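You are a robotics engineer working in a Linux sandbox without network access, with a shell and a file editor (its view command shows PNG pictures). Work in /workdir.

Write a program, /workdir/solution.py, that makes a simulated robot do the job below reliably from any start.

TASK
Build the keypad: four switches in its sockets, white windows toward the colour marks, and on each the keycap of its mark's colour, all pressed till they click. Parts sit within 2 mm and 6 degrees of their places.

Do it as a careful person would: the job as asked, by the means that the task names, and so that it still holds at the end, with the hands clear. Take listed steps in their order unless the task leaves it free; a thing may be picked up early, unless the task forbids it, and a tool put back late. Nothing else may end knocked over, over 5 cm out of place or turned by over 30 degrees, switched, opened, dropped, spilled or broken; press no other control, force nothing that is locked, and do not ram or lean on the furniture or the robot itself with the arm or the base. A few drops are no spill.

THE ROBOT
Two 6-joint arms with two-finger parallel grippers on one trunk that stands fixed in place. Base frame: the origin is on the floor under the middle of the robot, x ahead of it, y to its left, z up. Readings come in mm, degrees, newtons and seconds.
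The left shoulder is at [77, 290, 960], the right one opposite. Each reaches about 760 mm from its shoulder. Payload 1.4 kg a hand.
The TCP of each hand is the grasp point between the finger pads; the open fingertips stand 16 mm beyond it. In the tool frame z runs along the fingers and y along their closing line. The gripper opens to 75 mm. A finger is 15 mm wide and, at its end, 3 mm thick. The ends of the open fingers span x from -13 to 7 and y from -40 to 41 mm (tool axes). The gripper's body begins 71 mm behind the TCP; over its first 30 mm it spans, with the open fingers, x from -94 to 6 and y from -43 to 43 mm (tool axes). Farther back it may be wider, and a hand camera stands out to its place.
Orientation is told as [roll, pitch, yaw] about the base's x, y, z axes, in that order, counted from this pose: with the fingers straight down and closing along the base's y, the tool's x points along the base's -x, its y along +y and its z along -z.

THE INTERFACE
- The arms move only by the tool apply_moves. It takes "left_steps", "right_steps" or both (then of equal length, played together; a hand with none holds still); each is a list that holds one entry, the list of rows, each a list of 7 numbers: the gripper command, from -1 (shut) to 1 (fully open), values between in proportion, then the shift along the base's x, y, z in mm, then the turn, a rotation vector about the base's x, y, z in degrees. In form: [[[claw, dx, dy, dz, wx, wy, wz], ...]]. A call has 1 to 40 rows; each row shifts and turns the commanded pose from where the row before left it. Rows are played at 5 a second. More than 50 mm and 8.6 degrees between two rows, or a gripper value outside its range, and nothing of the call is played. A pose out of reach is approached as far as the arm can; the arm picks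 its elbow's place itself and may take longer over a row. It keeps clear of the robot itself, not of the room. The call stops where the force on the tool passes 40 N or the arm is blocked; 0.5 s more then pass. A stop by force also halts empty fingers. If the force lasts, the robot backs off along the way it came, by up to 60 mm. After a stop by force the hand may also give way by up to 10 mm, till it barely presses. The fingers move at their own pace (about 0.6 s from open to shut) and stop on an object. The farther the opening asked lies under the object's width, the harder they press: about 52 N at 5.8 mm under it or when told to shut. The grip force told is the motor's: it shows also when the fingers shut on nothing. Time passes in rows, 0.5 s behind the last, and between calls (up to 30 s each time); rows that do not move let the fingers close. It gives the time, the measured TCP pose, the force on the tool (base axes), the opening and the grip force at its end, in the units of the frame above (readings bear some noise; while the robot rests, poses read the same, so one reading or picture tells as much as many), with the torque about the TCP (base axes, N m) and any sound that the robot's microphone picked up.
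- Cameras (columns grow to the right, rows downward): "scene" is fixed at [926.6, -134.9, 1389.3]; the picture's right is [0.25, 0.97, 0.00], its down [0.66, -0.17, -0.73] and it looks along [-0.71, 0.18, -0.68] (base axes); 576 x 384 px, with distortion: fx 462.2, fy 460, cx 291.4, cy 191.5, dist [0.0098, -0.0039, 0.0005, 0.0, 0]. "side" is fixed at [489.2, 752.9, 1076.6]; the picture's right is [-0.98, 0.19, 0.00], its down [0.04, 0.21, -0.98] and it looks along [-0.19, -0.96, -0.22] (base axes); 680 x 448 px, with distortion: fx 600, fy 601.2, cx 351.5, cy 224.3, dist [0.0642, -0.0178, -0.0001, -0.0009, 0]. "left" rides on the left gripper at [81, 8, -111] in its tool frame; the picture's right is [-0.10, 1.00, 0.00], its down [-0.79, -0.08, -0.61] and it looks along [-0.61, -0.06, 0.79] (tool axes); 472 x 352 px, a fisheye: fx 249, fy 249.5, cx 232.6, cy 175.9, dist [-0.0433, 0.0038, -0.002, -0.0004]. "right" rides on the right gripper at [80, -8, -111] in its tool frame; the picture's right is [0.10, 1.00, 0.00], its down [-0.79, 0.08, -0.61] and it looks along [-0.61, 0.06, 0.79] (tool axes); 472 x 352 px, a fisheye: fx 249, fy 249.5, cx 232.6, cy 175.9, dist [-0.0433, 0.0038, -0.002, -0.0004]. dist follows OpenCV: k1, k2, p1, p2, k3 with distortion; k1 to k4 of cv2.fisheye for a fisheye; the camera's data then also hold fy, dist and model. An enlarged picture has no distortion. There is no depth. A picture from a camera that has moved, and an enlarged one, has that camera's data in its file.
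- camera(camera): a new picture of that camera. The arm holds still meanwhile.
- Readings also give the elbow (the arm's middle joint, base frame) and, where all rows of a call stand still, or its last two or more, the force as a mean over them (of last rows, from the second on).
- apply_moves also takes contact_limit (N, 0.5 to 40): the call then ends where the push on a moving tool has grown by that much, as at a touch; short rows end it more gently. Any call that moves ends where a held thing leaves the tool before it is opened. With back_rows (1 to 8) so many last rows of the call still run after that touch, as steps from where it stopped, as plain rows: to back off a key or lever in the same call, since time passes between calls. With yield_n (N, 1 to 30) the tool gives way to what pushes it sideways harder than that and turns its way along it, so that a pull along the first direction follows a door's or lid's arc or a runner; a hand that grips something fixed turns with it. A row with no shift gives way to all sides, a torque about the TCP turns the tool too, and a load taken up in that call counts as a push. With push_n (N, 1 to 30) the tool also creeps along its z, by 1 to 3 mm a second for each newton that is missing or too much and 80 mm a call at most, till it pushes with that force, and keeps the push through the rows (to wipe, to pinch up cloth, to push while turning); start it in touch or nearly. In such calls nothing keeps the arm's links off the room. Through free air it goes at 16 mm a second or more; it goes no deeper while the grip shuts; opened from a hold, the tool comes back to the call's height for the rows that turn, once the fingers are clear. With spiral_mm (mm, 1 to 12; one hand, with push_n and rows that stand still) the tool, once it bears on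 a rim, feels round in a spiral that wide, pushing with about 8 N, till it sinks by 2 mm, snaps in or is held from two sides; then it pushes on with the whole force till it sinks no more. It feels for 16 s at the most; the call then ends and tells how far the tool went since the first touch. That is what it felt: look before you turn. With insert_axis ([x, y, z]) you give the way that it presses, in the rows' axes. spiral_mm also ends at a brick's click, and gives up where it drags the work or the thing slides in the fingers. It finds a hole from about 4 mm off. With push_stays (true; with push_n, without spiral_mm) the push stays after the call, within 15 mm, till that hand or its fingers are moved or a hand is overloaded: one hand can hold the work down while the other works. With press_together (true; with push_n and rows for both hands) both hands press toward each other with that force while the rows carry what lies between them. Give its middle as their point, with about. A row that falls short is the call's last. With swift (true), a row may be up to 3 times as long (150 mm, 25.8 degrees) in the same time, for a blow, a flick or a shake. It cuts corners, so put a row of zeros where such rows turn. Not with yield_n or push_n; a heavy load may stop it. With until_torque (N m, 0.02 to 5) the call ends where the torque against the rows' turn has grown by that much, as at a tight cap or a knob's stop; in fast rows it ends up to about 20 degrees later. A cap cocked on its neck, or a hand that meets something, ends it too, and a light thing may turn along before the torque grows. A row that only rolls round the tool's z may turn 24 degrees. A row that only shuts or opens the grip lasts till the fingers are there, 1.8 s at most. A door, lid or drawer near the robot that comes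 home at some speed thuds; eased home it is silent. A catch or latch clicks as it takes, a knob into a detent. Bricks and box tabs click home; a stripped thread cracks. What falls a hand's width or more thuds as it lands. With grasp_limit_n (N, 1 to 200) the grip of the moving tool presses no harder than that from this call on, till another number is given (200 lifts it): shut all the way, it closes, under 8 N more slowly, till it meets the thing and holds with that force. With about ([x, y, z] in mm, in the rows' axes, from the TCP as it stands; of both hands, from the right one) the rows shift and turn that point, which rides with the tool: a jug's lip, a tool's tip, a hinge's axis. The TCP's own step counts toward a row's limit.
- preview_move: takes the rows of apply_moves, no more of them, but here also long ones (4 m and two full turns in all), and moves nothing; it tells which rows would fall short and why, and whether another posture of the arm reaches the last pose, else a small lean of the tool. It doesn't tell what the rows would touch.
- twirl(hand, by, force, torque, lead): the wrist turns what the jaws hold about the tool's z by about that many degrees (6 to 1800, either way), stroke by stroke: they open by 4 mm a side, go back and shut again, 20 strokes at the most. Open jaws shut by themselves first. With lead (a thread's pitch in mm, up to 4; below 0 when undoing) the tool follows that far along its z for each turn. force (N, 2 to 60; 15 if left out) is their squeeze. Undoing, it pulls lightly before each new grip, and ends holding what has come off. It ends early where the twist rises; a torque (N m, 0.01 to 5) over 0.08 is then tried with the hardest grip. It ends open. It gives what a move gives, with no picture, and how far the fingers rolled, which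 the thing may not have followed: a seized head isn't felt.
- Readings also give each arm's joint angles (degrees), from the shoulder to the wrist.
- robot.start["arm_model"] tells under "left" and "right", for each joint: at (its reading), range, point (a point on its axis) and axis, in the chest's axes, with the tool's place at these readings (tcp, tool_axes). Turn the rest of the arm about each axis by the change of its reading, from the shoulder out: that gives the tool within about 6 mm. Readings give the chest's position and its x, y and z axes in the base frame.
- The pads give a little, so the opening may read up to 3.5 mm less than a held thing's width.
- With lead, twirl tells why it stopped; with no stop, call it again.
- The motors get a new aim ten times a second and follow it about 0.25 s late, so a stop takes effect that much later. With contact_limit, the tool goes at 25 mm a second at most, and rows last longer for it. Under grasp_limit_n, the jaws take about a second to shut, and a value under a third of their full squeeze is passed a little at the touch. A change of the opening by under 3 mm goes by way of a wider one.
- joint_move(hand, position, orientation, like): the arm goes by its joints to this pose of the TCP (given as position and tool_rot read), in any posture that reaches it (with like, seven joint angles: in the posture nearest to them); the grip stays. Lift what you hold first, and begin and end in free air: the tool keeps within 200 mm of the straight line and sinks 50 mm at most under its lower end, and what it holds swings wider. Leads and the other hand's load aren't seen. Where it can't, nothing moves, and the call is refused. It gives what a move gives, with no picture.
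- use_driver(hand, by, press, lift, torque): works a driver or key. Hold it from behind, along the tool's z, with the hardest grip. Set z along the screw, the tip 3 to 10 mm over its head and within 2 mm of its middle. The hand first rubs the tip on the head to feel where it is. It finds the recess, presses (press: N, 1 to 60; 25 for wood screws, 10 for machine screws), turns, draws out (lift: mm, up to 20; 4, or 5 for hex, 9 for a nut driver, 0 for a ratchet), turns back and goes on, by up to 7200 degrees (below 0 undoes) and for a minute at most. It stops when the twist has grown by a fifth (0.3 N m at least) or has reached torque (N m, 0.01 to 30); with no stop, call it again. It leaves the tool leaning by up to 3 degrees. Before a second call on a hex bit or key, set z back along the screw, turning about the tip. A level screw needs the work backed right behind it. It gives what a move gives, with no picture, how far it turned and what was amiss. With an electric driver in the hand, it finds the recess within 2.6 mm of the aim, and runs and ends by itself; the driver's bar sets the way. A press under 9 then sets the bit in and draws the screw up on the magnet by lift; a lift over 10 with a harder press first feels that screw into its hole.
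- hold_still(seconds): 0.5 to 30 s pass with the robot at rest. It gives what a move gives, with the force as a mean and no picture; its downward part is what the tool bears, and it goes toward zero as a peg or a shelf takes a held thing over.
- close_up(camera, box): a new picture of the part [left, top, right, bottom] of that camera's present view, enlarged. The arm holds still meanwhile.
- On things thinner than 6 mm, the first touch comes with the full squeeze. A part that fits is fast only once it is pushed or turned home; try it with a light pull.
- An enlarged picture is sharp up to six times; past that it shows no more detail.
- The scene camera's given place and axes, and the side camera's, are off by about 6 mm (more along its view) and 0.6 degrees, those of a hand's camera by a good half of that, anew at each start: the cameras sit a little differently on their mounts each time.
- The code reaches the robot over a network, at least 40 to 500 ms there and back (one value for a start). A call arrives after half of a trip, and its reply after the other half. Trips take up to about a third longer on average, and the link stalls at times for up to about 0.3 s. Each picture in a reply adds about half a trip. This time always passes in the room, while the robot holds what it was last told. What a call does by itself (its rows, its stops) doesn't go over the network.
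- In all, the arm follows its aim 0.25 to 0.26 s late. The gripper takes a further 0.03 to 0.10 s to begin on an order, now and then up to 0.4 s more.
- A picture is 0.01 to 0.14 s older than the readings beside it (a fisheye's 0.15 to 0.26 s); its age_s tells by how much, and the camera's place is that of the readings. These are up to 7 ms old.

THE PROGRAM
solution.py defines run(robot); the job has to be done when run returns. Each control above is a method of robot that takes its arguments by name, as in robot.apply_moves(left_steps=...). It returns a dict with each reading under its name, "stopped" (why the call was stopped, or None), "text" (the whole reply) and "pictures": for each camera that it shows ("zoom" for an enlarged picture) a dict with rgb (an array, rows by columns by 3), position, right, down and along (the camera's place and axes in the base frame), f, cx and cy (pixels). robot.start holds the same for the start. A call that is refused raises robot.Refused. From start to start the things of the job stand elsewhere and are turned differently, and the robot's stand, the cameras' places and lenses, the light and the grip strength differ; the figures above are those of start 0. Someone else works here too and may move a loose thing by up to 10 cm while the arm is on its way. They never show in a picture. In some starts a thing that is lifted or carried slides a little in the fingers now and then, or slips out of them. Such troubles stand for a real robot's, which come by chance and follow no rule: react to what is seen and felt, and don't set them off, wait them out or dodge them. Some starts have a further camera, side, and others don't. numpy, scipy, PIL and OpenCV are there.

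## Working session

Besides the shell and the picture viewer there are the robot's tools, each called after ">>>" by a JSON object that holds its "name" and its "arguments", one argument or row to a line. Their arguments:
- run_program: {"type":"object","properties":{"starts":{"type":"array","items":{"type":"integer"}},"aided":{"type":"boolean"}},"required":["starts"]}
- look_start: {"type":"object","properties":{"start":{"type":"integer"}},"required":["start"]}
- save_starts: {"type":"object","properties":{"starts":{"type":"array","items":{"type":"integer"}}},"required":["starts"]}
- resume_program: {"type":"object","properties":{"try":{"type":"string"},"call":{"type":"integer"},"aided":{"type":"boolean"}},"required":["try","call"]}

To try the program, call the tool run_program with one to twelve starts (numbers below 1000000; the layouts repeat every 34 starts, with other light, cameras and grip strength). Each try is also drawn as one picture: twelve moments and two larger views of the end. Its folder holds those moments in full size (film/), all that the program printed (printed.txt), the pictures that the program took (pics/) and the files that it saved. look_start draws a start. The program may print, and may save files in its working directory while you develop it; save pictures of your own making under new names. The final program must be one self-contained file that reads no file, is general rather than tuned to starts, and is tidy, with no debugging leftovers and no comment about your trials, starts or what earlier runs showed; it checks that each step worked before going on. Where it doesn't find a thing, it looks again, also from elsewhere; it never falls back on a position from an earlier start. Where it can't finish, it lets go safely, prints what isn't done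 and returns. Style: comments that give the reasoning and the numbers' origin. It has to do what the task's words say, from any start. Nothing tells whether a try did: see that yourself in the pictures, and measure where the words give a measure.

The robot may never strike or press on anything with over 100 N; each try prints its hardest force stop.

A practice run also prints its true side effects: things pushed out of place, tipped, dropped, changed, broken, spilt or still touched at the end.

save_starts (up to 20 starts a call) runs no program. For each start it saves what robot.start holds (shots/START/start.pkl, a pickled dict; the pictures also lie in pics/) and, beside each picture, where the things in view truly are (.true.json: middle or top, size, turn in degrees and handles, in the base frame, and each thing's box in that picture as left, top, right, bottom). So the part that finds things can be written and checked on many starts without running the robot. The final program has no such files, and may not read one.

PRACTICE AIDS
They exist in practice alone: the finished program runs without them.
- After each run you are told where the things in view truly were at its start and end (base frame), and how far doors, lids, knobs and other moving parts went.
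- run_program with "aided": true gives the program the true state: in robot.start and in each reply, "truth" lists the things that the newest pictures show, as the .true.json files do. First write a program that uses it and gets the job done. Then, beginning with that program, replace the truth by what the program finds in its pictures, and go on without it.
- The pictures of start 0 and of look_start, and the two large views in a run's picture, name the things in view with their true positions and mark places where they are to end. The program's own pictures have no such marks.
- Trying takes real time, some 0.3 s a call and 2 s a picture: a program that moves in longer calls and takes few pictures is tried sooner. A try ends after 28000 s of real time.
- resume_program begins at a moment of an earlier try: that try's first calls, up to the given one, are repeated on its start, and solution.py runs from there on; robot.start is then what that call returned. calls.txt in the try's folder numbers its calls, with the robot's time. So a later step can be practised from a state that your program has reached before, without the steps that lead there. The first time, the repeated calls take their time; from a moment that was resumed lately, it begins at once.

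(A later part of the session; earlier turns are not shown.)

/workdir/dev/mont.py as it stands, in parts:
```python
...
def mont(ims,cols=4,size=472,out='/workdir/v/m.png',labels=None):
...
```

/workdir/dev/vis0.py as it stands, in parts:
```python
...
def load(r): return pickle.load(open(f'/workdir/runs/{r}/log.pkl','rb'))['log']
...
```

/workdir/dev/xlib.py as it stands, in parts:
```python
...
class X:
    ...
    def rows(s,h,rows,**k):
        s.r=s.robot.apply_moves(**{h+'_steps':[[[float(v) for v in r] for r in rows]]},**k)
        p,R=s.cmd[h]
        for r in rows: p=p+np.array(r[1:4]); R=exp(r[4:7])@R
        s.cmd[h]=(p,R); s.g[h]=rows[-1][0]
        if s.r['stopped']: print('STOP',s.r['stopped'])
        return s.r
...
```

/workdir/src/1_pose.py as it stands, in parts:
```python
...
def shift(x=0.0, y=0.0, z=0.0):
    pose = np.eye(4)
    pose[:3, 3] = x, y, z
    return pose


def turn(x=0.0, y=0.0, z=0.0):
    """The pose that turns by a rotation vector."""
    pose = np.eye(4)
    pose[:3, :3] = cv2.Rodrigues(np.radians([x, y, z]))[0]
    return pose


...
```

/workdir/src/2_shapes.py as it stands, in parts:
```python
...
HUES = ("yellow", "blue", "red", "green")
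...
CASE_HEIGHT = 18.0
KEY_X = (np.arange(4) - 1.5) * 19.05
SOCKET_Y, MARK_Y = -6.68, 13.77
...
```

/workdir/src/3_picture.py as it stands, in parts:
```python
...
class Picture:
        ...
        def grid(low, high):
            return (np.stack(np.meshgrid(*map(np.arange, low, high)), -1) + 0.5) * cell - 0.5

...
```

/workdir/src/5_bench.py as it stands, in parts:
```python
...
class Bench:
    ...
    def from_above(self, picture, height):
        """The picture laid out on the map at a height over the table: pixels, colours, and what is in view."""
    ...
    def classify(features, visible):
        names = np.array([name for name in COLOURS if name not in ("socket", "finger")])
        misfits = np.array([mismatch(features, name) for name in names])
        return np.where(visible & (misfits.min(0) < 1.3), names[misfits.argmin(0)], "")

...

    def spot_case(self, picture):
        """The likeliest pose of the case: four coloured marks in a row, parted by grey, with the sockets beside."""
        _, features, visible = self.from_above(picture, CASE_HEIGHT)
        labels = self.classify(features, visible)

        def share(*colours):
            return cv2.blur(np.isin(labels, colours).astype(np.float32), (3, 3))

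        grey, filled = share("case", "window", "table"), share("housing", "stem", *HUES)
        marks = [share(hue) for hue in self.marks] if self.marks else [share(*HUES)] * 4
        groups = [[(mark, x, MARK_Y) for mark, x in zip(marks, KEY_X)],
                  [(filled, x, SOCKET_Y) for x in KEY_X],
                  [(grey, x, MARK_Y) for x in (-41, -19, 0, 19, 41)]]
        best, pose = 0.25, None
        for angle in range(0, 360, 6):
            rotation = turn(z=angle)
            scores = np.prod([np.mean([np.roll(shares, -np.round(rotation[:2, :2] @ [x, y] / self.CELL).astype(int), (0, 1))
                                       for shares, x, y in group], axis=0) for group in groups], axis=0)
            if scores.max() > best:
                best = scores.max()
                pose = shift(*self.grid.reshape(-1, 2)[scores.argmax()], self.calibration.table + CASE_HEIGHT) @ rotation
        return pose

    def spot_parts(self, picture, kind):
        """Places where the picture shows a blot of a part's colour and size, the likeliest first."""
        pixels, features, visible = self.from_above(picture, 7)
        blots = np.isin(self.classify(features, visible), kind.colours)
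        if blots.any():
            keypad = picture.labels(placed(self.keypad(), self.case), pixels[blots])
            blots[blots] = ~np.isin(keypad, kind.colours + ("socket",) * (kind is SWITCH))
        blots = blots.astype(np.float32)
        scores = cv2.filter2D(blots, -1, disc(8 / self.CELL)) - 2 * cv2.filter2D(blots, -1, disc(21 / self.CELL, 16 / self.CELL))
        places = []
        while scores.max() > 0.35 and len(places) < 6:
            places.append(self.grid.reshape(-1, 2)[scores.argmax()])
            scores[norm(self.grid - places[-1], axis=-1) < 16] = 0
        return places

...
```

```bash
cd /workdir/dev; for f in build.py rec.py trace.py lib.py mont.py t.py; do echo "#### $f"; cat $f; done
```

```text
#### build.py
"""build.py [extra files]: concatenates src modules (+ extras) into solution.py"""
import sys,glob,os
src=sorted(glob.glob('/workdir/src/[0-9]*.py'))
t=''.join(open(f).read() for f in src)+''.join('\n'+open('/workdir/dev/'+f).read() for f in sys.argv[1:])
compile(t,'solution.py','exec'); open('/workdir/solution.py','w').write(t.rstrip('\n')+'\n')
print(len(t.splitlines()),'lines')
#### rec.py
# ---- development wrapper (never part of the final program)
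import pickle, time, traceback
np.set_printoptions(precision=2,suppress=True,linewidth=170)
_dbg=open('dbg.txt','w'); _N=[0]
def dbg(*a): print('[%d]'%_N[0],*a,file=_dbg,flush=True)
def _strip(r):
    r=dict(r); r['pictures']={k:{a:b for a,b in p.items() if a!='rgb'} for k,p in (r.get('pictures') or {}).items()}; return r
class Rec:
    def __init__(s,robot): s._r=robot; s.start=robot.start; s.Refused=robot.Refused; s.calls=[]
    def __getattr__(s,n):
        def call(**k):
            r=getattr(s._r,n)(**k); _N[0]+=1; s.calls.append((n,k,_strip(r)))
            if r.get('stopped'): dbg('STOP',r['stopped'])
            if r.get('heard'): dbg('HEARD',r['heard'])
            return r
        return call
    def save(s): pickle.dump(dict(start=s.start,calls=s.calls),open('rec.pkl','wb'))
def overlay(p,items,tag='',others=()):
    im=np.clip(p.image*[170,125,110],0,255).astype(np.uint8)
    for i,(solids,pose) in enumerate(items):
        oth=[q for j,(a,b) in enumerate(items) if j!=i for q in placed(a,b)]+list(others)
        P,N,F=p.outline(solids,pose,oth)
        if not len(P): continue
        uv=p.project(P); off,w=p.edges(uv,N,F,2)
        for u,r,ww in zip(uv,off,w): cv2.circle(im,tuple(np.round(u).astype(int)),0,(0,255,255) if abs(r)<1.2 and ww>.15 else (255,0,255),-1)
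    cv2.imwrite('o%03d_%s.jpg'%(_N[0],tag),im[:,:,::-1],[1,92])
#### trace.py
def _wrap(cls,name,after=None,before=None):
    f=getattr(cls,name)
    def g(self,*a,**k):
        if before: before(self,*a,**k)
        r=f(self,*a,**k)
        if after: after(r,self,*a,**k)
        return r
    setattr(cls,name,g)
def _v(x): return ' '.join('%.1f'%v for v in x)
def _p(M): return '(%.0f %.0f %.1f h%.0f t%.0f)'%(*place(M),heading(M),tilt(M))
_fits=[]; _OV=[True]
def _fit(r,p,solids,expected,slack,others=(),*a,**k): _fits.append((p,solids,r,others))
_wrap(Picture,'fit',_fit)
def _best(tag,n=1,pose=None):
    F=[f for f in _fits if f[0] is _fits[-1][0]] if _fits else []
    if pose is not None: F=[f for f in F if f[2].pose is pose] or F
    if not F: return -1
    p,so,r,oth=F[-1]
    if _OV[0]: overlay(p,[(so,r.pose)],tag,oth)
    return r.share
_wrap(Arm,'find_fingertips',lambda r,a:dbg('fingertips',a.name,r,'%.2f'%max(f[2].share for f in _fits[-4:]),_v(gap(a.given_mount,a.mount))))
_wrap(Bench,'spot_case',lambda r,b,p:dbg('spot_case',r is not None and _p(r)))
def _idb(*a,**k): _fits.clear()
_wrap(Bench,'identify',lambda r,b,p,kind,spot,*a:dbg('identify',kind.name,_v(spot),r is not None and _p(r),'%.2f'%_best('id',pose=r)),_idb)
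_c=[None]
def _scb(j,arm,reach,key=None): _c[0]=j.bench.case
def _sc(r,j,arm,reach,key=None):
    s=_best('case')
    if reach or s<.75: dbg('case',arm.name,'%.2f'%s,_v(gap(_c[0],j.bench.case)))
_wrap(Job,'see_case',_sc,_scb)
def _spb(j,arm,part,reach): _c[0]=part.pose
_wrap(Job,'see_part',lambda r,j,arm,part,reach:dbg(' part','%.2f'%_best('part',pose=part.pose),_v(gap(_c[0],part.pose)),'| miss',_v(gap(arm.pose,part.pose@j._step.grasp)[:3])),_spb)
def _shb(j,p,o=()): _c[0]=j.held[2]
def _sh(r,j,p,o=()):
    e=gap(j._step.target if j._step.key is None else j.bench.case@shift(KEY_X[j._step.key],SOCKET_Y,j._step.part.kind.seat)@turn(z=90*np.round((heading(j._step.target)-heading(j.bench.case))/90)),r); R=j.bench.case[:3,:3]
    dbg(' held','%.2f'%_best('held',pose=r),_v(gap(_c[0],j.held[2])),'| at',_v(np.r_[e[:3]@R,e[3:]@R]) if norm(e[:2])<15 else '','F%.0f'%j.held[0].force[2])
_wrap(Job,'see_held',_sh,_shb)
def _ns(r,j):
    j._step=r; H=r.part.pose@r.grasp; H2=r.target@r.grasp
    dbg('STEP',r.part.kind.name,_p(r.part.pose),r.arm.name,'pitch %.0f>%.0f'%(pitch_of(H),pitch_of(H2)),'key',r.key,_p(r.target),'cost %.1f'%r.cost,'t%.0f'%r.arm.reply['clock'])
_wrap(Job,'next_step',_ns)
_wrap(Arm,'set_opening',lambda r,a,mm:mm==0 and a.opening>3 and dbg(' grip',a.opening))
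def _prs(r,j,arm,part,seat,key,clicks):
    e=gap(j.bench.case@seat,part.pose); R=j.bench.case[:3,:3]; dbg('SEATED',part.kind.name,key,'%.2f'%_best('seat'),_v(np.r_[e[:3]@R,e[3:]@R]),'Fmax %.0f'%_F[0]); _F[0]=0
_wrap(Job,'press',_prs)
_F=[0]
def _tk(r,a,reply): _F[0]=max(_F[0],a.force[2])
_wrap(Arm,'take',_tk)
_si=Setback.__init__
def _sb(s,m): Exception.__init__(s,m); dbg('SETBACK',m,'%.2f'%_best('fail'))
Setback.__init__=_sb
_run=run
def run(robot):
    r=Rec(robot)
    try: _run(r)
    except Exception: dbg(traceback.format_exc()); print('CRASH')
    finally: r.save()
#### lib.py
import glob,pickle,sys
for _f in sorted(glob.glob('/workdir/src/[0-9]*.py')): exec(compile(open(_f).read(),_f,'exec'))
np.set_printoptions(precision=2,suppress=True,linewidth=170)
from mont import mont,bright
lay=pickle.load(open('/workdir/dev/lay.pkl','rb'))
def start(s): return pickle.load(open(f'/workdir/shots/{s}/start.pkl','rb'))
def draw(p,items,k=1.,others=()):
    im=np.clip(p.image*[170,125,110],0,255).astype(np.uint8); im=cv2.resize(im,None,fx=k,fy=k,interpolation=cv2.INTER_CUBIC)
    for i,(solids,pose) in enumerate(items):
        oth=[q for j,(a,b) in enumerate(items) if j!=i for q in placed(a,b)]+list(others)
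        P,N,F=p.outline(solids,pose,oth)
        if not len(P): continue
        uv=p.project(P); off,w=p.edges(uv,N,F,2)
        for u,r,ww in zip(uv,off,w): cv2.circle(im,tuple(np.round((u+.5)*k-.5).astype(int)),int(k>1.5),(0,255,255) if abs(r)<1.2 and ww>.15 else (255,0,255),-1)
    return im
#### mont.py
import sys,pickle,cv2,numpy as np
def bright(i,t=150):
    i=i.astype(float); g=t/max(np.percentile(i.max(2),70),1); return np.clip(i*g,0,255).astype(np.uint8)
def mont(ims,cols=4,size=472,out='/workdir/v/m.png',labels=None):
    T=[]
    for k,i in enumerate(ims):
        s=size/max(i.shape[:2]); i=cv2.resize(i,None,fx=s,fy=s,interpolation=cv2.INTER_AREA if s<1 else cv2.INTER_CUBIC)
        o=np.zeros((size,size,3),np.uint8); o[:i.shape[0],:i.shape[1]]=i[:size,:size]
        if labels: cv2.putText(o,str(labels[k]),(4,16),0,.5,(255,255,0),1)
        T.append(o)
    while len(T)%cols: T.append(T[0]*0)
    cv2.imwrite(out,np.vstack([np.hstack(T[i:i+cols]) for i in range(0,len(T),cols)])[:,:,::-1])
if __name__=='__main__':
    L=pickle.load(open(sys.argv[1]+'/log.pkl','rb'))['log']
    idx=eval(sys.argv[2]) if len(sys.argv)>2 else range(len(L))
    mont([bright(L[i]['pic']['rgb']) for i in idx],int(sys.argv[3]) if len(sys.argv)>3 else 4,int(sys.argv[4]) if len(sys.argv)>4 else 472,labels=[f"{i} {L[i]['cam']} {L[i]['tag']} f{L[i]['pic']['f']:.0f}" for i in idx])
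#### t.py
from lib import *
import json,time,os
def pic(f,tint=TABLE_TINT):
    d=json.load(open(f+'.json')); d['rgb']=cv2.imread(f+'.png')[:,:,::-1]
    C=shift(*d['position']); C[:3,:3]=Rotation.from_matrix(np.transpose([d[k] for k in('right','down','along')])).as_matrix(); return d,C
ims=[]
for s in (2,4,5,8,9,11,17,33):
    f=sorted(glob.glob(f'../runs/008_start{s}/pics/*zoom.png'))[-1][:-4]; d,C=pic(f)
    F=type('F',(),{})(); F.start=start(s); cal=Calibration(); a=Arm(F,'left',cal); a.reading=C@inv(a.given_mount)
    p=Picture(d,a.pose@a.mount,placed(finger_shape(75),a.pose),TABLE_TINT); b=Bench(cal); t0=time.time()
    g=b.spot_case(p); t=lay[s][0]; print(s,'case',None if g is None else (place(g)[:2],heading(g)),t['centre'][:2],t['yaw']+180,'%.1fs'%(time.time()-t0))
    b.case=g if g is not None else shift(*t['centre'])@shift(z=9)@turn(z=t['yaw']+180); b.case_solids=case_shape(HUES)
    im=np.clip(p.image*[170,125,110],0,255).astype(np.uint8)
    for k in [SWITCH]+list(CAPS.values()):
        for sp in b.spot_parts(p,k): cv2.circle(im,tuple(p.project([[*sp,757]])[0].astype(int).tolist()),14,[min(255,200*c) for c in COLOURS[k.colours[0]]],2)
    bare,vis=b.chart(p); ims+=[im,np.dstack([b.clutter*255,b.bare*160,vis*80]).astype(np.uint8)[:,:]]
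mont(ims,6,330)
```

```bash
cd /workdir && python3 - <<'E'
import re
f='src/5_bench.py'; t=open(f).read()
a=t.index('    def spot_case'); b=t.index('    def spot_parts')
t=t[:a]+'''    def spot_case(self, picture):
        """The likeliest pose of the case: a row of marks, one of each hue, parted by grey, with the sockets beside."""
        _, features, visible = self.from_above(picture, CASE_HEIGHT)
        labels = self.classify(features, visible)
        hues, grey, filled = ([cv2.blur(np.isin(labels, colours).astype(np.float32), (3, 3)) for colours in group]
                              for group in (HUES, [("case", "window", "table")], [("housing", "stem", *HUES)]))

        def row(shares, xs, y, rotation):
            return np.array([np.roll(shares, -np.round(rotation[:2, :2] @ [x, y] / self.CELL).astype(int), (0, 1)) for x in xs])

        best, pose = 0.15, None
        for angle in range(0, 360, 6):
            rotation = turn(z=angle)
            scores = (np.min([row(hue, KEY_X, MARK_Y, rotation).max(0) for hue in hues], axis=0)
                      * row(filled[0], KEY_X, SOCKET_Y, rotation).mean(0)
                      * row(grey[0], (-41, -19, 0, 19, 41), MARK_Y, rotation).mean(0))
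            if scores.max() > best:
                best = scores.max()
                pose = shift(*self.grid.reshape(-1, 2)[scores.argmax()], self.calibration.table + CASE_HEIGHT) @ rotation
        return pose

'''+t[b:]
open(f,'w').write(t)
E
cd dev && python3 t.py && python3 build.py rec.py trace.py
```

```text
2 case (array([468.,  10.]), np.float64(144.0)) [464.0, 18.0] 143.0 0.2s
4 case (array([456.,  38.]), np.float64(59.99999999999999)) [488.0, 37.0] 69.0 0.2s
5 case (array([440.,   8.]), np.float64(78.0)) [444.0, 7.0] 76.0 0.2s
8 case None [466.0, -99.0] 60.0 0.2s
9 case None [516.0, 49.0] 100.0 0.2s
11 case (array([504., -78.]), np.float64(90.0)) [489.0, -80.0] 88.0 0.2s
17 case None [575.0, 37.0] 252.0 0.2s
33 case None [497.0, 51.0] 135.0 0.2s
1339 lines
```

View /workdir/v/m.png

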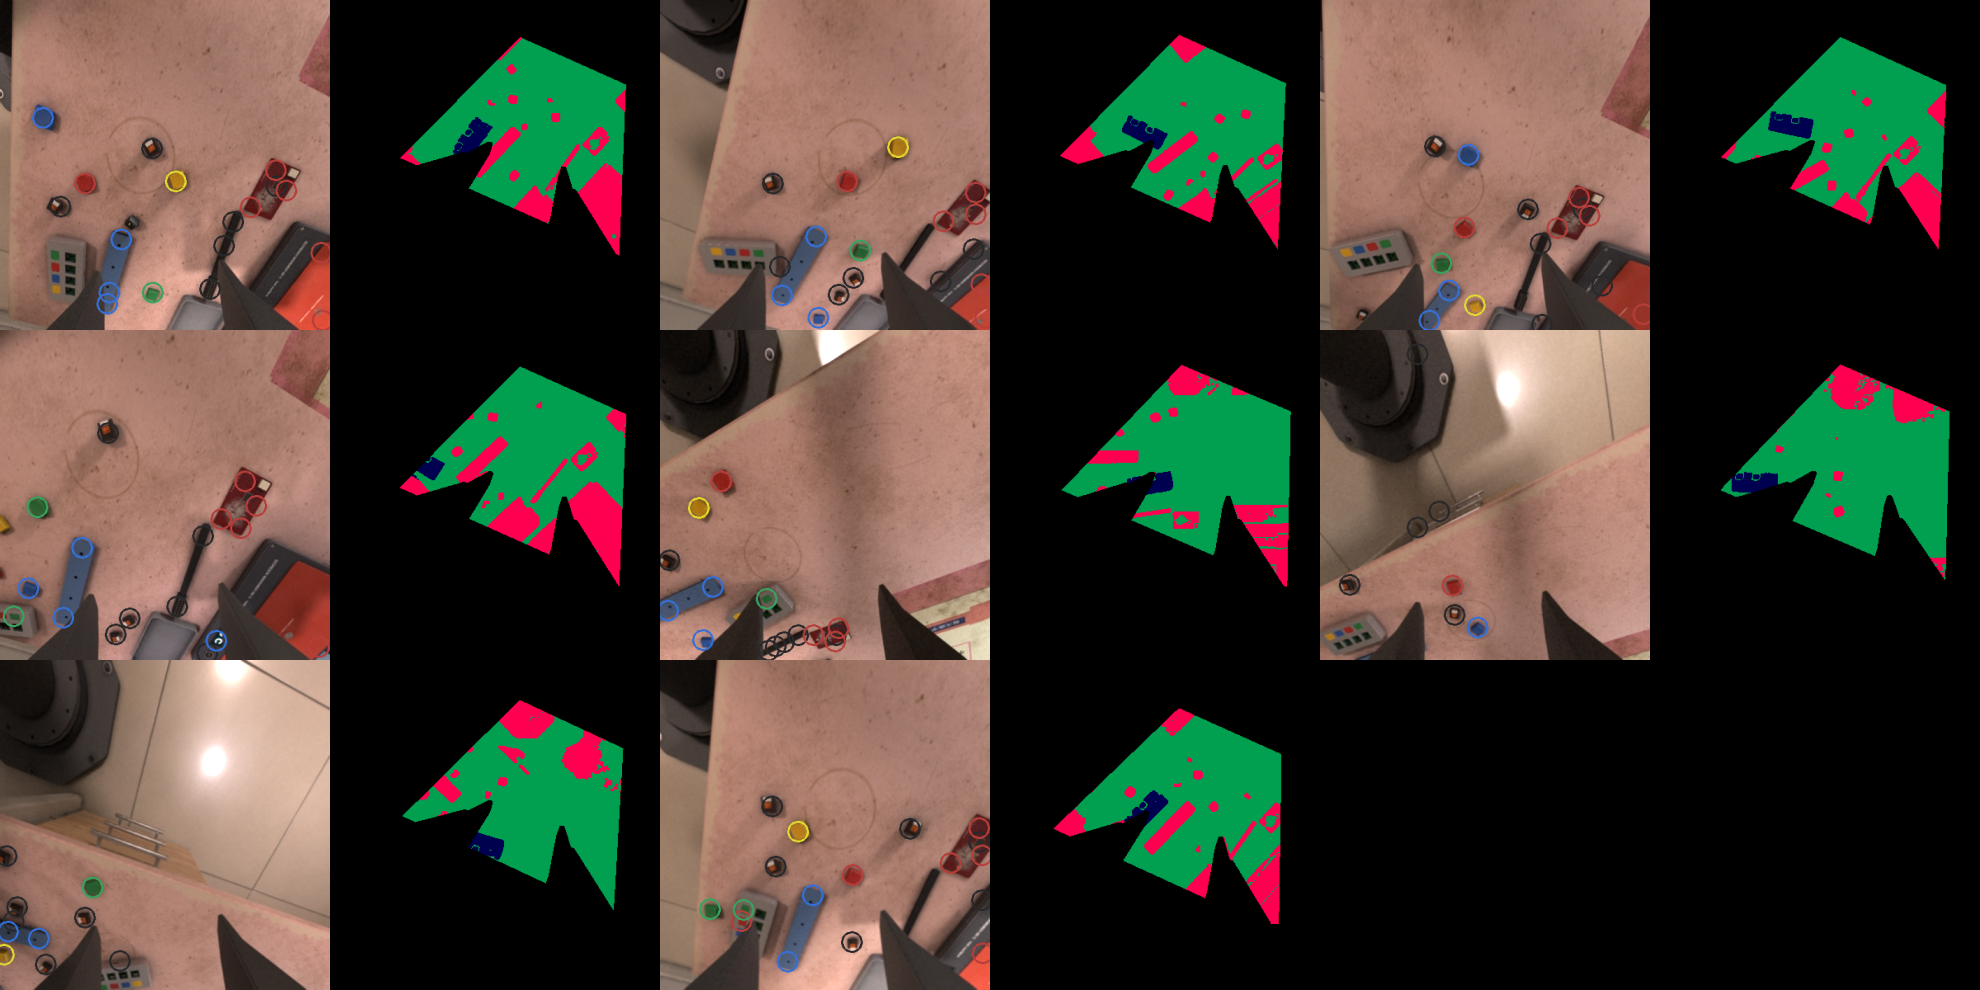

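>>> {"name": "run_program", "arguments": {
  "starts": [9]
}}

```text
start 9: the program ran to its end; ended at 225 s after 129 calls; force stops 0; side effects: kp switch3 is still touched; picture: runs/014_start9/film.png
truly, at the start (base frame, mm): keypad case middle [516.0, 49.0, 759.0], turned -80.0 degrees; key switch middle [342.0, -21.0, 759.0], turned -36.0 degrees; key switch middle [394.0, -129.0, 759.0], turned 85.0 degrees; key switch middle [392.0, -72.0, 759.0], turned -38.0 degrees; key switch middle [395.0, -21.0, 759.0], turned -58.0 degrees; green keycap middle [349.0, -63.0, 755.0], turned 3.0 degrees; red keycap middle [347.0, 104.0, 755.0], turned 94.0 degrees; blue keycap middle [538.0, -72.0, 755.0], turned -117.0 degrees; yellow keycap middle [359.0, 61.0, 755.0], turned 27.0 degrees; switch holder middle [453.0, -55.0, 754.0], turned -90.0 degrees; red circuit board middle [615.0, 130.0, 753.0], turned -90.0 degrees; parts tray middle [612.0, -105.0, 758.0], turned -90.0 degrees; antistatic brush middle [598.0, 26.0, 758.0], turned -82.0 degrees; heat key middle [687.0, -84.0, 770.0], slid to -0.0 (shut 0.0, open 2.0)
truly, at the end (base frame, mm): keypad case middle [516.0, 49.0, 759.0], turned -80.0 degrees; key switch middle [342.0, -21.0, 759.0], turned -36.0 degrees; key switch middle [394.0, -129.0, 759.0], turned 85.0 degrees; key switch middle [518.0, 78.0, 769.0], turned -80.0 degrees; key switch middle [521.0, 59.0, 783.0], turned -80.0 degrees; green keycap middle [349.0, -63.0, 755.0], turned 3.0 degrees; red keycap middle [347.0, 104.0, 755.0], turned 94.0 degrees; blue keycap middle [538.0, -72.0, 755.0], turned -117.0 degrees; yellow keycap middle [359.0, 61.0, 755.0], turned 27.0 degrees; antistatic brush middle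 [598.0, 26.0, 758.0], turned -82.0 degrees; red circuit board middle [615.0, 130.0, 753.0], turned -90.0 degrees; switch holder middle [453.0, -55.0, 754.0], turned -90.0 degrees; parts tray middle [612.0, -105.0, 758.0], turned -90.0 degrees; heat key middle [687.0, -84.0, 770.0], slid to -0.0 (shut 0.0, open 2.0); screen warmer middle [763.0, 0.0, 761.0], turned -90.0 degrees; top pedestal drawer middle [573.0, 90.0, 503.0], slid to 0.0 (shut 0.0, open 455.0)
truly, parts that move: heat key slides from 0 (shut) to 2 (open) mm: -0 at the start, -0 to -0 on the way, -0 at the end; tweezer leg turns from 0 (shut) to 4 (open) degrees: -0 at the start, -0 to -0 on the way, -0 at the end; top pedestal drawer slides from 0 (shut) to 455 (open) mm: 0 at the start, 0 to 0 on the way, 0 at the end
CRASH
```

```bash
cd /workdir; cat runs/014_start9/dbg.txt; ls runs/014_start9 | head -80 | tr '\n' ' '
```

```text
[6] spot_case (504 54 768.0 h96 t0)
[7] case left 0.94 5.1 -3.1 -7.1 -0.3 2.2 4.0
[11] fingertips left True 0.77 -0.1 -1.4 2.1 -0.1 -0.2 0.5
[12] case left 0.98 1.1 -0.9 3.7 -0.3 -0.3 0.5
[16] case left 0.98 0.0 0.2 -0.1 0.3 -0.2 0.2
[20] case left 0.94 -0.3 0.6 0.2 -0.5 0.7 -0.2
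[26] fingertips right True 0.99 1.0 -1.4 -1.5 -0.2 -0.2 0.3
[27] case right 0.97 -10.6 3.8 6.4 1.0 -0.7 -1.0
[31] case right 0.92 0.3 -0.7 -1.0 -0.2 0.2 -0.3
[35] case right 0.99 -0.5 -0.8 0.6 0.2 0.1 0.5
[42] identify switch 346.0 -24.0 (345 -25 753.2 h143 t1) 0.86
[43] identify switch 396.0 -74.0 (395 -75 754.8 h141 t0) 0.90
[44] identify switch 398.0 -22.0 (399 -23 755.5 h122 t0) 0.94
[45] identify switch 778.0 -4.0 False 0.24
[46] identify switch 396.0 -130.0 (397 -133 754.8 h-96 t0) 0.80
[47] identify yellow keycap 362.0 58.0 (363 58 745.2 h26 t0) 1.00
[48] identify blue keycap 452.0 4.0 False 0.08
[49] identify blue keycap 454.0 -118.0 False 0.07
[50] identify red keycap 350.0 102.0 (351 102 745.5 h93 t1) 1.00
[51] identify green keycap 350.0 -64.0 (352 -67 744.9 h2 t0) 1.00
[56] identify blue keycap 540.0 -78.0 (542 -79 748.9 h63 t0) 1.00
[56] STEP switch (395 -75 754.8 h141 t0) left pitch 15>15 key 3 (519 76 764.7 h100 t0) cost 0.9 t107
[60]  part 0.98 -3.3 -0.4 -1.2 0.1 -0.3 0.7 | miss -2.5 0.3 -30.8
[62]  part 0.93 -0.7 0.2 0.3 0.1 0.0 -0.0 | miss 0.4 0.7 -14.6
[64]  part 0.94 0.5 0.8 -0.3 -0.0 -0.0 0.1 | miss -0.3 1.4 -1.3
[67]  part 0.93 -0.1 -0.2 0.0 -0.0 0.1 -0.1 | miss 0.5 0.5 -0.1
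[68]  grip 14.4
[70]  held 0.85 0.0 -0.0 0.3 -0.3 -0.5 0.0 | at  F-1
[73] case left 0.87 -0.2 1.0 0.1 -0.1 0.1 -0.2
[73]  held 0.84 -0.0 0.0 0.0 0.3 -0.3 0.2 | at -0.8 -0.5 27.3 -0.5 0.4 0.5 F1
[75]  held 0.79 0.0 0.1 0.1 0.1 -0.0 0.1 | at -1.5 -1.1 15.3 -0.1 0.2 0.4 F-0
[77]  held 0.81 -0.0 0.1 0.1 0.3 -0.0 0.1 | at 0.8 2.0 6.3 -0.2 0.0 0.2 F-1
[79]  held 0.76 -0.0 -0.0 0.0 -0.2 0.0 -0.2 | at -0.2 0.1 2.3 -0.4 0.1 -0.1 F4
[87] HEARD snap
[90] SEATED switch 3 0.98 -0.3 0.1 -0.2 -0.6 -0.1 0.8 Fmax 7
[90] STEP switch (399 -23 755.5 h122 t0) left pitch 20>20 key 2 (523 59 766.0 h99 t0) cost 1.6 t165
[94]  part 0.94 -2.2 0.3 -0.5 0.1 -0.0 0.3 | miss -1.9 0.3 -32.4
[96]  part 0.90 -1.2 -1.0 0.1 -0.1 -0.1 -0.2 | miss -1.1 -1.0 -13.4
[98]  part 0.86 -0.6 0.2 0.3 0.1 0.0 -0.1 | miss -0.9 -0.2 0.6
[99]  grip 14.4
[101]  held 0.70 1.7 0.1 2.3 -0.5 0.0 -0.0 | at  F-2
[104] case left 0.92 -0.3 -0.7 -0.5 0.0 -0.4 -0.0
[104]  held 0.78 0.0 0.0 -0.0 -0.1 -0.2 -0.0 | at 0.2 -0.5 25.2 0.6 -0.0 -0.3 F-0
[106]  held 0.73 -0.1 -0.0 -0.0 0.1 -0.0 0.1 | at -0.6 -1.2 15.9 0.4 0.3 -0.2 F1
[108]  held 0.70 0.0 0.1 -0.0 0.5 -0.4 -0.5 | at 1.1 -0.4 6.2 -0.6 0.6 -0.1 F-1
[110]  held 0.66 0.0 -0.0 -0.0 -0.1 0.1 0.3 | at 0.5 -0.5 5.8 -0.2 0.3 0.2 F6
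[113]  held 0.68 0.0 -0.0 -0.0 0.1 -0.2 -0.2 | at -0.3 -0.1 5.9 -0.3 0.0 0.0 F8
[116]  held 0.66 0.0 0.0 -0.0 -0.0 0.1 -0.0 | at -0.3 0.1 5.7 -0.1 -0.1 -0.1 F8
[119]  held 0.62 0.0 -0.0 -0.0 -0.4 0.2 0.2 | at -1.0 -0.6 5.6 0.3 -0.3 0.1 F9
[122]  held 0.66 0.1 0.0 -0.0 0.3 -0.2 -0.2 | at -0.8 0.3 5.6 -0.1 -0.0 0.0 F9
[125]  held 0.66 -0.0 -0.0 -0.1 0.2 -0.0 -0.0 | at -0.8 0.2 5.7 -0.2 0.1 0.1 F10
[128]  held 0.63 0.0 0.0 -0.0 -0.1 0.0 -0.1 | at -0.6 -0.4 5.6 -0.2 0.3 0.0 F8
[129] SETBACK the switch does not go in 0.63
[129] Traceback (most recent call last):
  File "solution.py", line 1337, in run
    try: _run(r)
         ~~~~^^^
  File "solution.py", line 1254, in run
    Job(robot).work()
    ~~~~~~~~~~~~~~~^^
  File "solution.py", line 1248, in work
    self.insert(step)
    ~~~~~~~~~~~^^^^^^
  File "solution.py", line 1182, in insert
    raise Setback(f"the {kind.name} does not go in")
<run_path>.Setback: the switch does not go in

calls.txt dbg.txt film film.png o007_case.jpg o012_case.jpg o016_case.jpg o020_case.jpg o027_case.jpg o031_case.jpg o035_case.jpg o042_id.jpg o043_id.jpg o044_id.jpg o045_id.jpg o046_id.jpg o047_id.jpg o048_id.jpg o049_id.jpg o050_id.jpg o051_id.jpg o056_id.jpg o060_part.jpg o062_part.jpg o064_part.jpg o067_part.jpg o070_held.jpg o073_case.jpg o073_held.jpg o075_case.jpg o075_held.jpg o077_case.jpg o077_held.jpg o079_case.jpg o079_held.jpg o082_case.jpg o090_case.jpg o090_seat.jpg o094_part.jpg o096_part.jpg o098_part.jpg o101_held.jpg o104_case.jpg o104_held.jpg o106_case.jpg o106_held.jpg o108_case.jpg o108_held.jpg o110_case.jpg o110_held.jpg o113_case.jpg o113_held.jpg o116_case.jpg o116_held.jpg o119_case.jpg o119_held.jpg o122_case.jpg o122_held.jpg o125_case.jpg o125_held.jpg o128_case.jpg o128_held.jpg o129_fail.jpg pics printed.txt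 rec.pkl solution.py 
```

```bash
cd /workdir/dev; cat > ov.py <<'E'
"""ov.py run patterns... : montage of overlays"""
import sys,glob,cv2,os
from mont import mont
run=glob.glob('/workdir/runs/%s*'%sys.argv[1])[0]; a=sys.argv[2:]; cols=4; size=400
if a[0].startswith('c'): cols=int(a[0][1:]); a=a[1:]
if a[0].startswith('s'): size=int(a[0][1:]); a=a[1:]
F=[f for p in a for f in sorted(glob.glob(run+'/o%s*.jpg'%(p.zfill(3) if p.isdigit() else p)))]
mont([cv2.imread(f)[:,:,::-1] for f in F],min(cols,len(F)),size,labels=[os.path.basename(f)[1:-4] for f in F])
E
python3 ov.py 014 c4 s472 070 098 101 079_h 104_h 108_h 110_h 113_h
```

```text
(no output)
```

View /workdir/v/m.png

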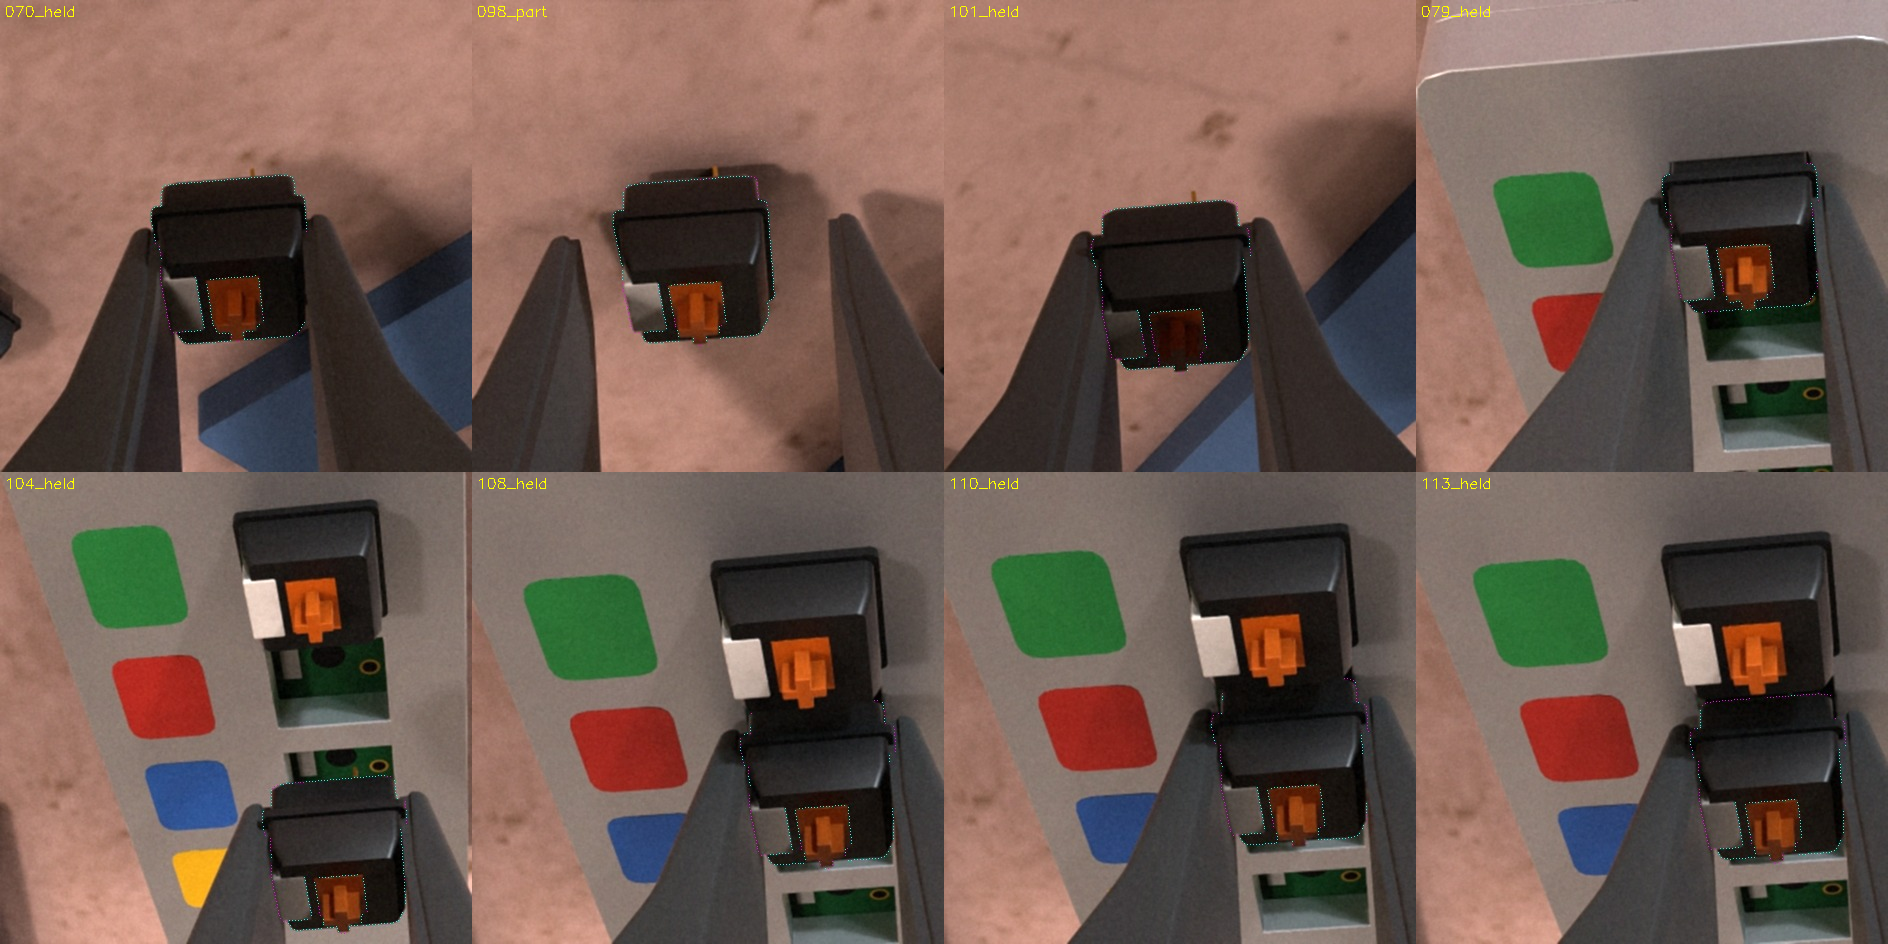

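```bash
cd /workdir/dev; cat > rc.py <<'E'
"""rc.py run a b : list of calls"""
import sys,glob,pickle,numpy as np
np.set_printoptions(precision=1,suppress=True,linewidth=170)
R=pickle.load(open(glob.glob('/workdir/runs/%s*'%sys.argv[1])[0]+'/rec.pkl','rb'))
last={}
for i,(n,k,r) in enumerate(R['calls'],1):
    if n=='apply_moves':
        h='left' if 'left_steps' in k else 'right'; rows=np.array(k[h+'_steps'][0]); p=np.r_[r[h+'_position'],r[h+'_tool_rot']]
        if int(sys.argv[2])<=i<=int(sys.argv[3]): print(i,h[0],len(rows),'claw %.2f'%rows[-1,0],rows[:,1:4].sum(0),'->',(p-last.get(h,p))[:3],p,'F',np.array(r[h+'_ft_force']),'op',r[h+'_opening'],r.get('heard') or '',r['stopped'] or '')
        last[h]=p
E
python3 rc.py 014 60 113
```

```text
61 l 9 claw -0.32 [ -2.8   0.  -16.9] -> [ -3.9  -0.4 -16. ] [389.1 -72.4 789.4  -1.6 -14.5 -37.2] F [ 1.9 -1.2  0.4] op 25.5  
63 l 8 claw -0.32 [  0.1   0.1 -14.6] -> [  1.2  -0.2 -13.6] [390.3 -72.6 775.8  -1.5 -14.3 -37.1] F [-1.9  3.8  0.9] op 25.5  
65 l 3 claw -0.32 [ 0.  0. 12.] -> [0.1 0.6 8.9] [390.4 -72.  784.7  -1.4 -14.1 -37.1] F [-0.4  0.  -1.7] op 25.5  
66 l 8 claw -0.32 [ -0.3   0.6 -12.8] -> [ -1.    0.1 -10.1] [389.4 -71.9 774.6  -1.5 -14.1 -37.2] F [-0.6  0.8  1.2] op 25.5  
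68 l 6 claw -1.00 [0. 0. 0.] -> [-0.3 -0.2  0.1] [389.1 -72.1 774.7  -1.4 -14.3 -36.9] F [ 2.  -1.8  1.1] op 14.4  
69 l 7 claw -1.00 [ 0.  0. 30.] -> [ 0.9  0.7 27.5] [390.  -71.4 802.2  -1.4 -14.3 -36.9] F [-0.1 -0.4 -1.2] op 14.4  
71 l 14 claw -1.00 [127.3 151.1  14.6] -> [126.1 151.6  15.6] [516.1  80.2 817.8  -2.  -14.7 -78.6] F [ 9.9 -4.8 -1. ] op 14.4  
72 l 5 claw -1.00 [ 1.2 -0.6 -9.7] -> [ 1.7 -0.3 -7.4] [517.8  79.9 810.4  -1.9 -15.1 -78.9] F [ 0.3 -0.1  0.8] op 14.4  
74 l 7 claw -1.00 [ -0.7   0.5 -11.3] -> [  0.7  -1.2 -11.8] [518.5  78.7 798.6  -2.3 -14.9 -79.1] F [-5.5  1.3 -0.1] op 14.4  
76 l 6 claw -1.00 [-0.8  0.7 -6.8] -> [-3.6  2.1 -8.6] [514.9  80.8 790.   -2.4 -14.7 -79.4] F [ 3.5 -1.2 -1.1] op 14.4  
78 l 6 claw -1.00 [ 1.  -0.3 -8.3] -> [ 1.7 -0.9 -5.4] [516.6  79.9 784.6  -2.2 -14.9 -79.4] F [-4.8  2.2  4.1] op 14.4  
80 l 3 claw -0.40 [0. 0. 0.] -> [-0.4 -0.5  0.9] [516.2  79.4 785.5  -2.2 -14.9 -79.4] F [ 1.6 -0.8  1. ] op 22.6  
81 l 8 claw -0.40 [ 0.   0.  28.3] -> [ 1.3  0.5 24.3] [517.5  79.9 809.8  -2.7 -14.6 -79.6] F [ 0.6 -0.1 -1.2] op 22.6  
83 l 6 claw -1.00 [0. 0. 0.] -> [ 0.5 -0.5  1.4] [518.   79.4 811.2  -2.6 -14.6 -79.6] F [ 0.1 -0.6  0.5] op 0.0  
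84 l 7 claw -1.00 [ -0.2   1.6 -11.1] -> [ -1.1   1.3 -11.4] [516.9  80.7 799.8  -2.6 -14.8 -79.5] F [0.7 0.7 0.6] op 0.0  
85 l 2 claw -1.00 [ 0.  0. -3.] -> [ 0.   0.1 -1.7] [516.9  80.8 798.1  -2.6 -14.9 -79.5] F [1.4 0.3 0.9] op 0.0  
86 l 2 claw -1.00 [ 0.  0. -3.] -> [ 0.3  0.1 -2.4] [517.2  80.9 795.7  -2.5 -14.9 -79.5] F [ 0.3 -0.3  2. ] op 0.0  
87 l 2 claw -1.00 [ 0.  0. -3.] -> [-0.2 -0.1 -1.5] [517.   80.8 794.2  -2.5 -15.  -79.5] F [ 6.8 -3.6  7. ] op 0.0 snap 
88 l 5 claw -1.00 [ 0.  0. 19.] -> [ 0.  -0.1 13. ] [517.   80.7 807.2  -2.7 -14.8 -79.5] F [ 1.6 -1.8 -1.4] op 0.0  
89 l 3 claw -0.32 [0. 0. 0.] -> [-0.2 -0.2  1.1] [516.8  80.5 808.3  -2.7 -14.8 -79.5] F [ 0.8 -0.3 -1. ] op 25.9  
91 l 10 claw -0.32 [-119.8  -99.7    8.9] -> [-119.5 -100.2    9.1] [397.3 -19.7 817.4  -2.  -19.7 -57.1] F [-3.3  2.5 -1.8] op 25.9  
92 l 6 claw -0.32 [ -0.4   0.3 -13.4] -> [ -0.7   0.4 -11.5] [396.6 -19.3 805.9  -2.  -19.9 -57.1] F [-0.6 -0.2  2.1] op 25.9  
93 l 3 claw -0.32 [0. 0. 0.] -> [ 0.   0.  -0.1] [396.6 -19.3 805.8  -2.  -19.9 -57. ] F [0.  0.3 1. ] op 25.9  
95 l 10 claw -0.32 [ -2.1  -0.1 -18.4] -> [ -2.1   0.  -18.8] [394.5 -19.3 787.   -2.1 -19.4 -56.8] F [-1.4  1.7  1.1] op 25.9  
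97 l 8 claw -0.32 [ -0.8  -0.8 -13.5] -> [ -0.9  -0.8 -13.7] [393.6 -20.1 773.3  -2.1 -19.4 -56.9] F [0.4 0.3 0.3] op 25.9  
99 l 6 claw -1.00 [0. 0. 0.] -> [ 0.9  0.2 -0.4] [394.5 -19.9 772.9  -2.  -19.7 -56.6] F [-0.5  0.1  0.4] op 14.4  
100 l 7 claw -1.00 [ 0.  0. 30.] -> [-0.5  0.8 28.5] [394.  -19.1 801.4  -2.  -19.6 -56.6] F [-0.3  0.6 -1.7] op 14.4  
102 l 10 claw -1.00 [126.8  82.5  15.5] -> [125.6  82.2  19. ] [519.6  63.1 820.4  -1.6 -20.5 -78.9] F [-4.7  2.5  0. ] op 14.4  
103 l 6 claw -1.00 [  1.2   0.1 -14.7] -> [  1.2  -0.3 -14.9] [520.8  62.8 805.5  -2.1 -20.3 -79.1] F [ 0.1  0.5 -0.4] op 14.4  
105 l 7 claw -1.00 [-0.4 -0.3 -9.3] -> [ 0.4 -1.1 -9.6] [521.2  61.7 795.9  -1.9 -20.7 -79.2] F [-0.1 -0.7  1.2] op 14.4  
107 l 6 claw -1.00 [-0.8  0.1 -7.5] -> [-1.5  0.3 -9.7] [519.7  62.  786.2  -1.6 -20.5 -79. ] F [ 4.3 -1.2 -0.9] op 14.4  
109 l 6 claw -1.00 [-0.  -0.8 -8.1] -> [-0.2 -0.4 -1.8] [519.5  61.6 784.4  -1.9 -20.2 -78.9] F [-6.2  3.5  6.1] op 14.4  
111 l 4 claw -1.00 [ 0.   0.  17.8] -> [ 0.1 -0.8 10.3] [519.6  60.8 794.7  -1.9 -20.1 -78.9] F [-0.2  0.5 -0.9] op 14.4  
112 l 9 claw -1.00 [ -0.3  -0.5 -17.8] -> [ -0.1   0.4 -10.3] [519.5  61.2 784.4  -2.1 -19.8 -78.9] F [-4.   2.7  7.7] op 14.4  
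```

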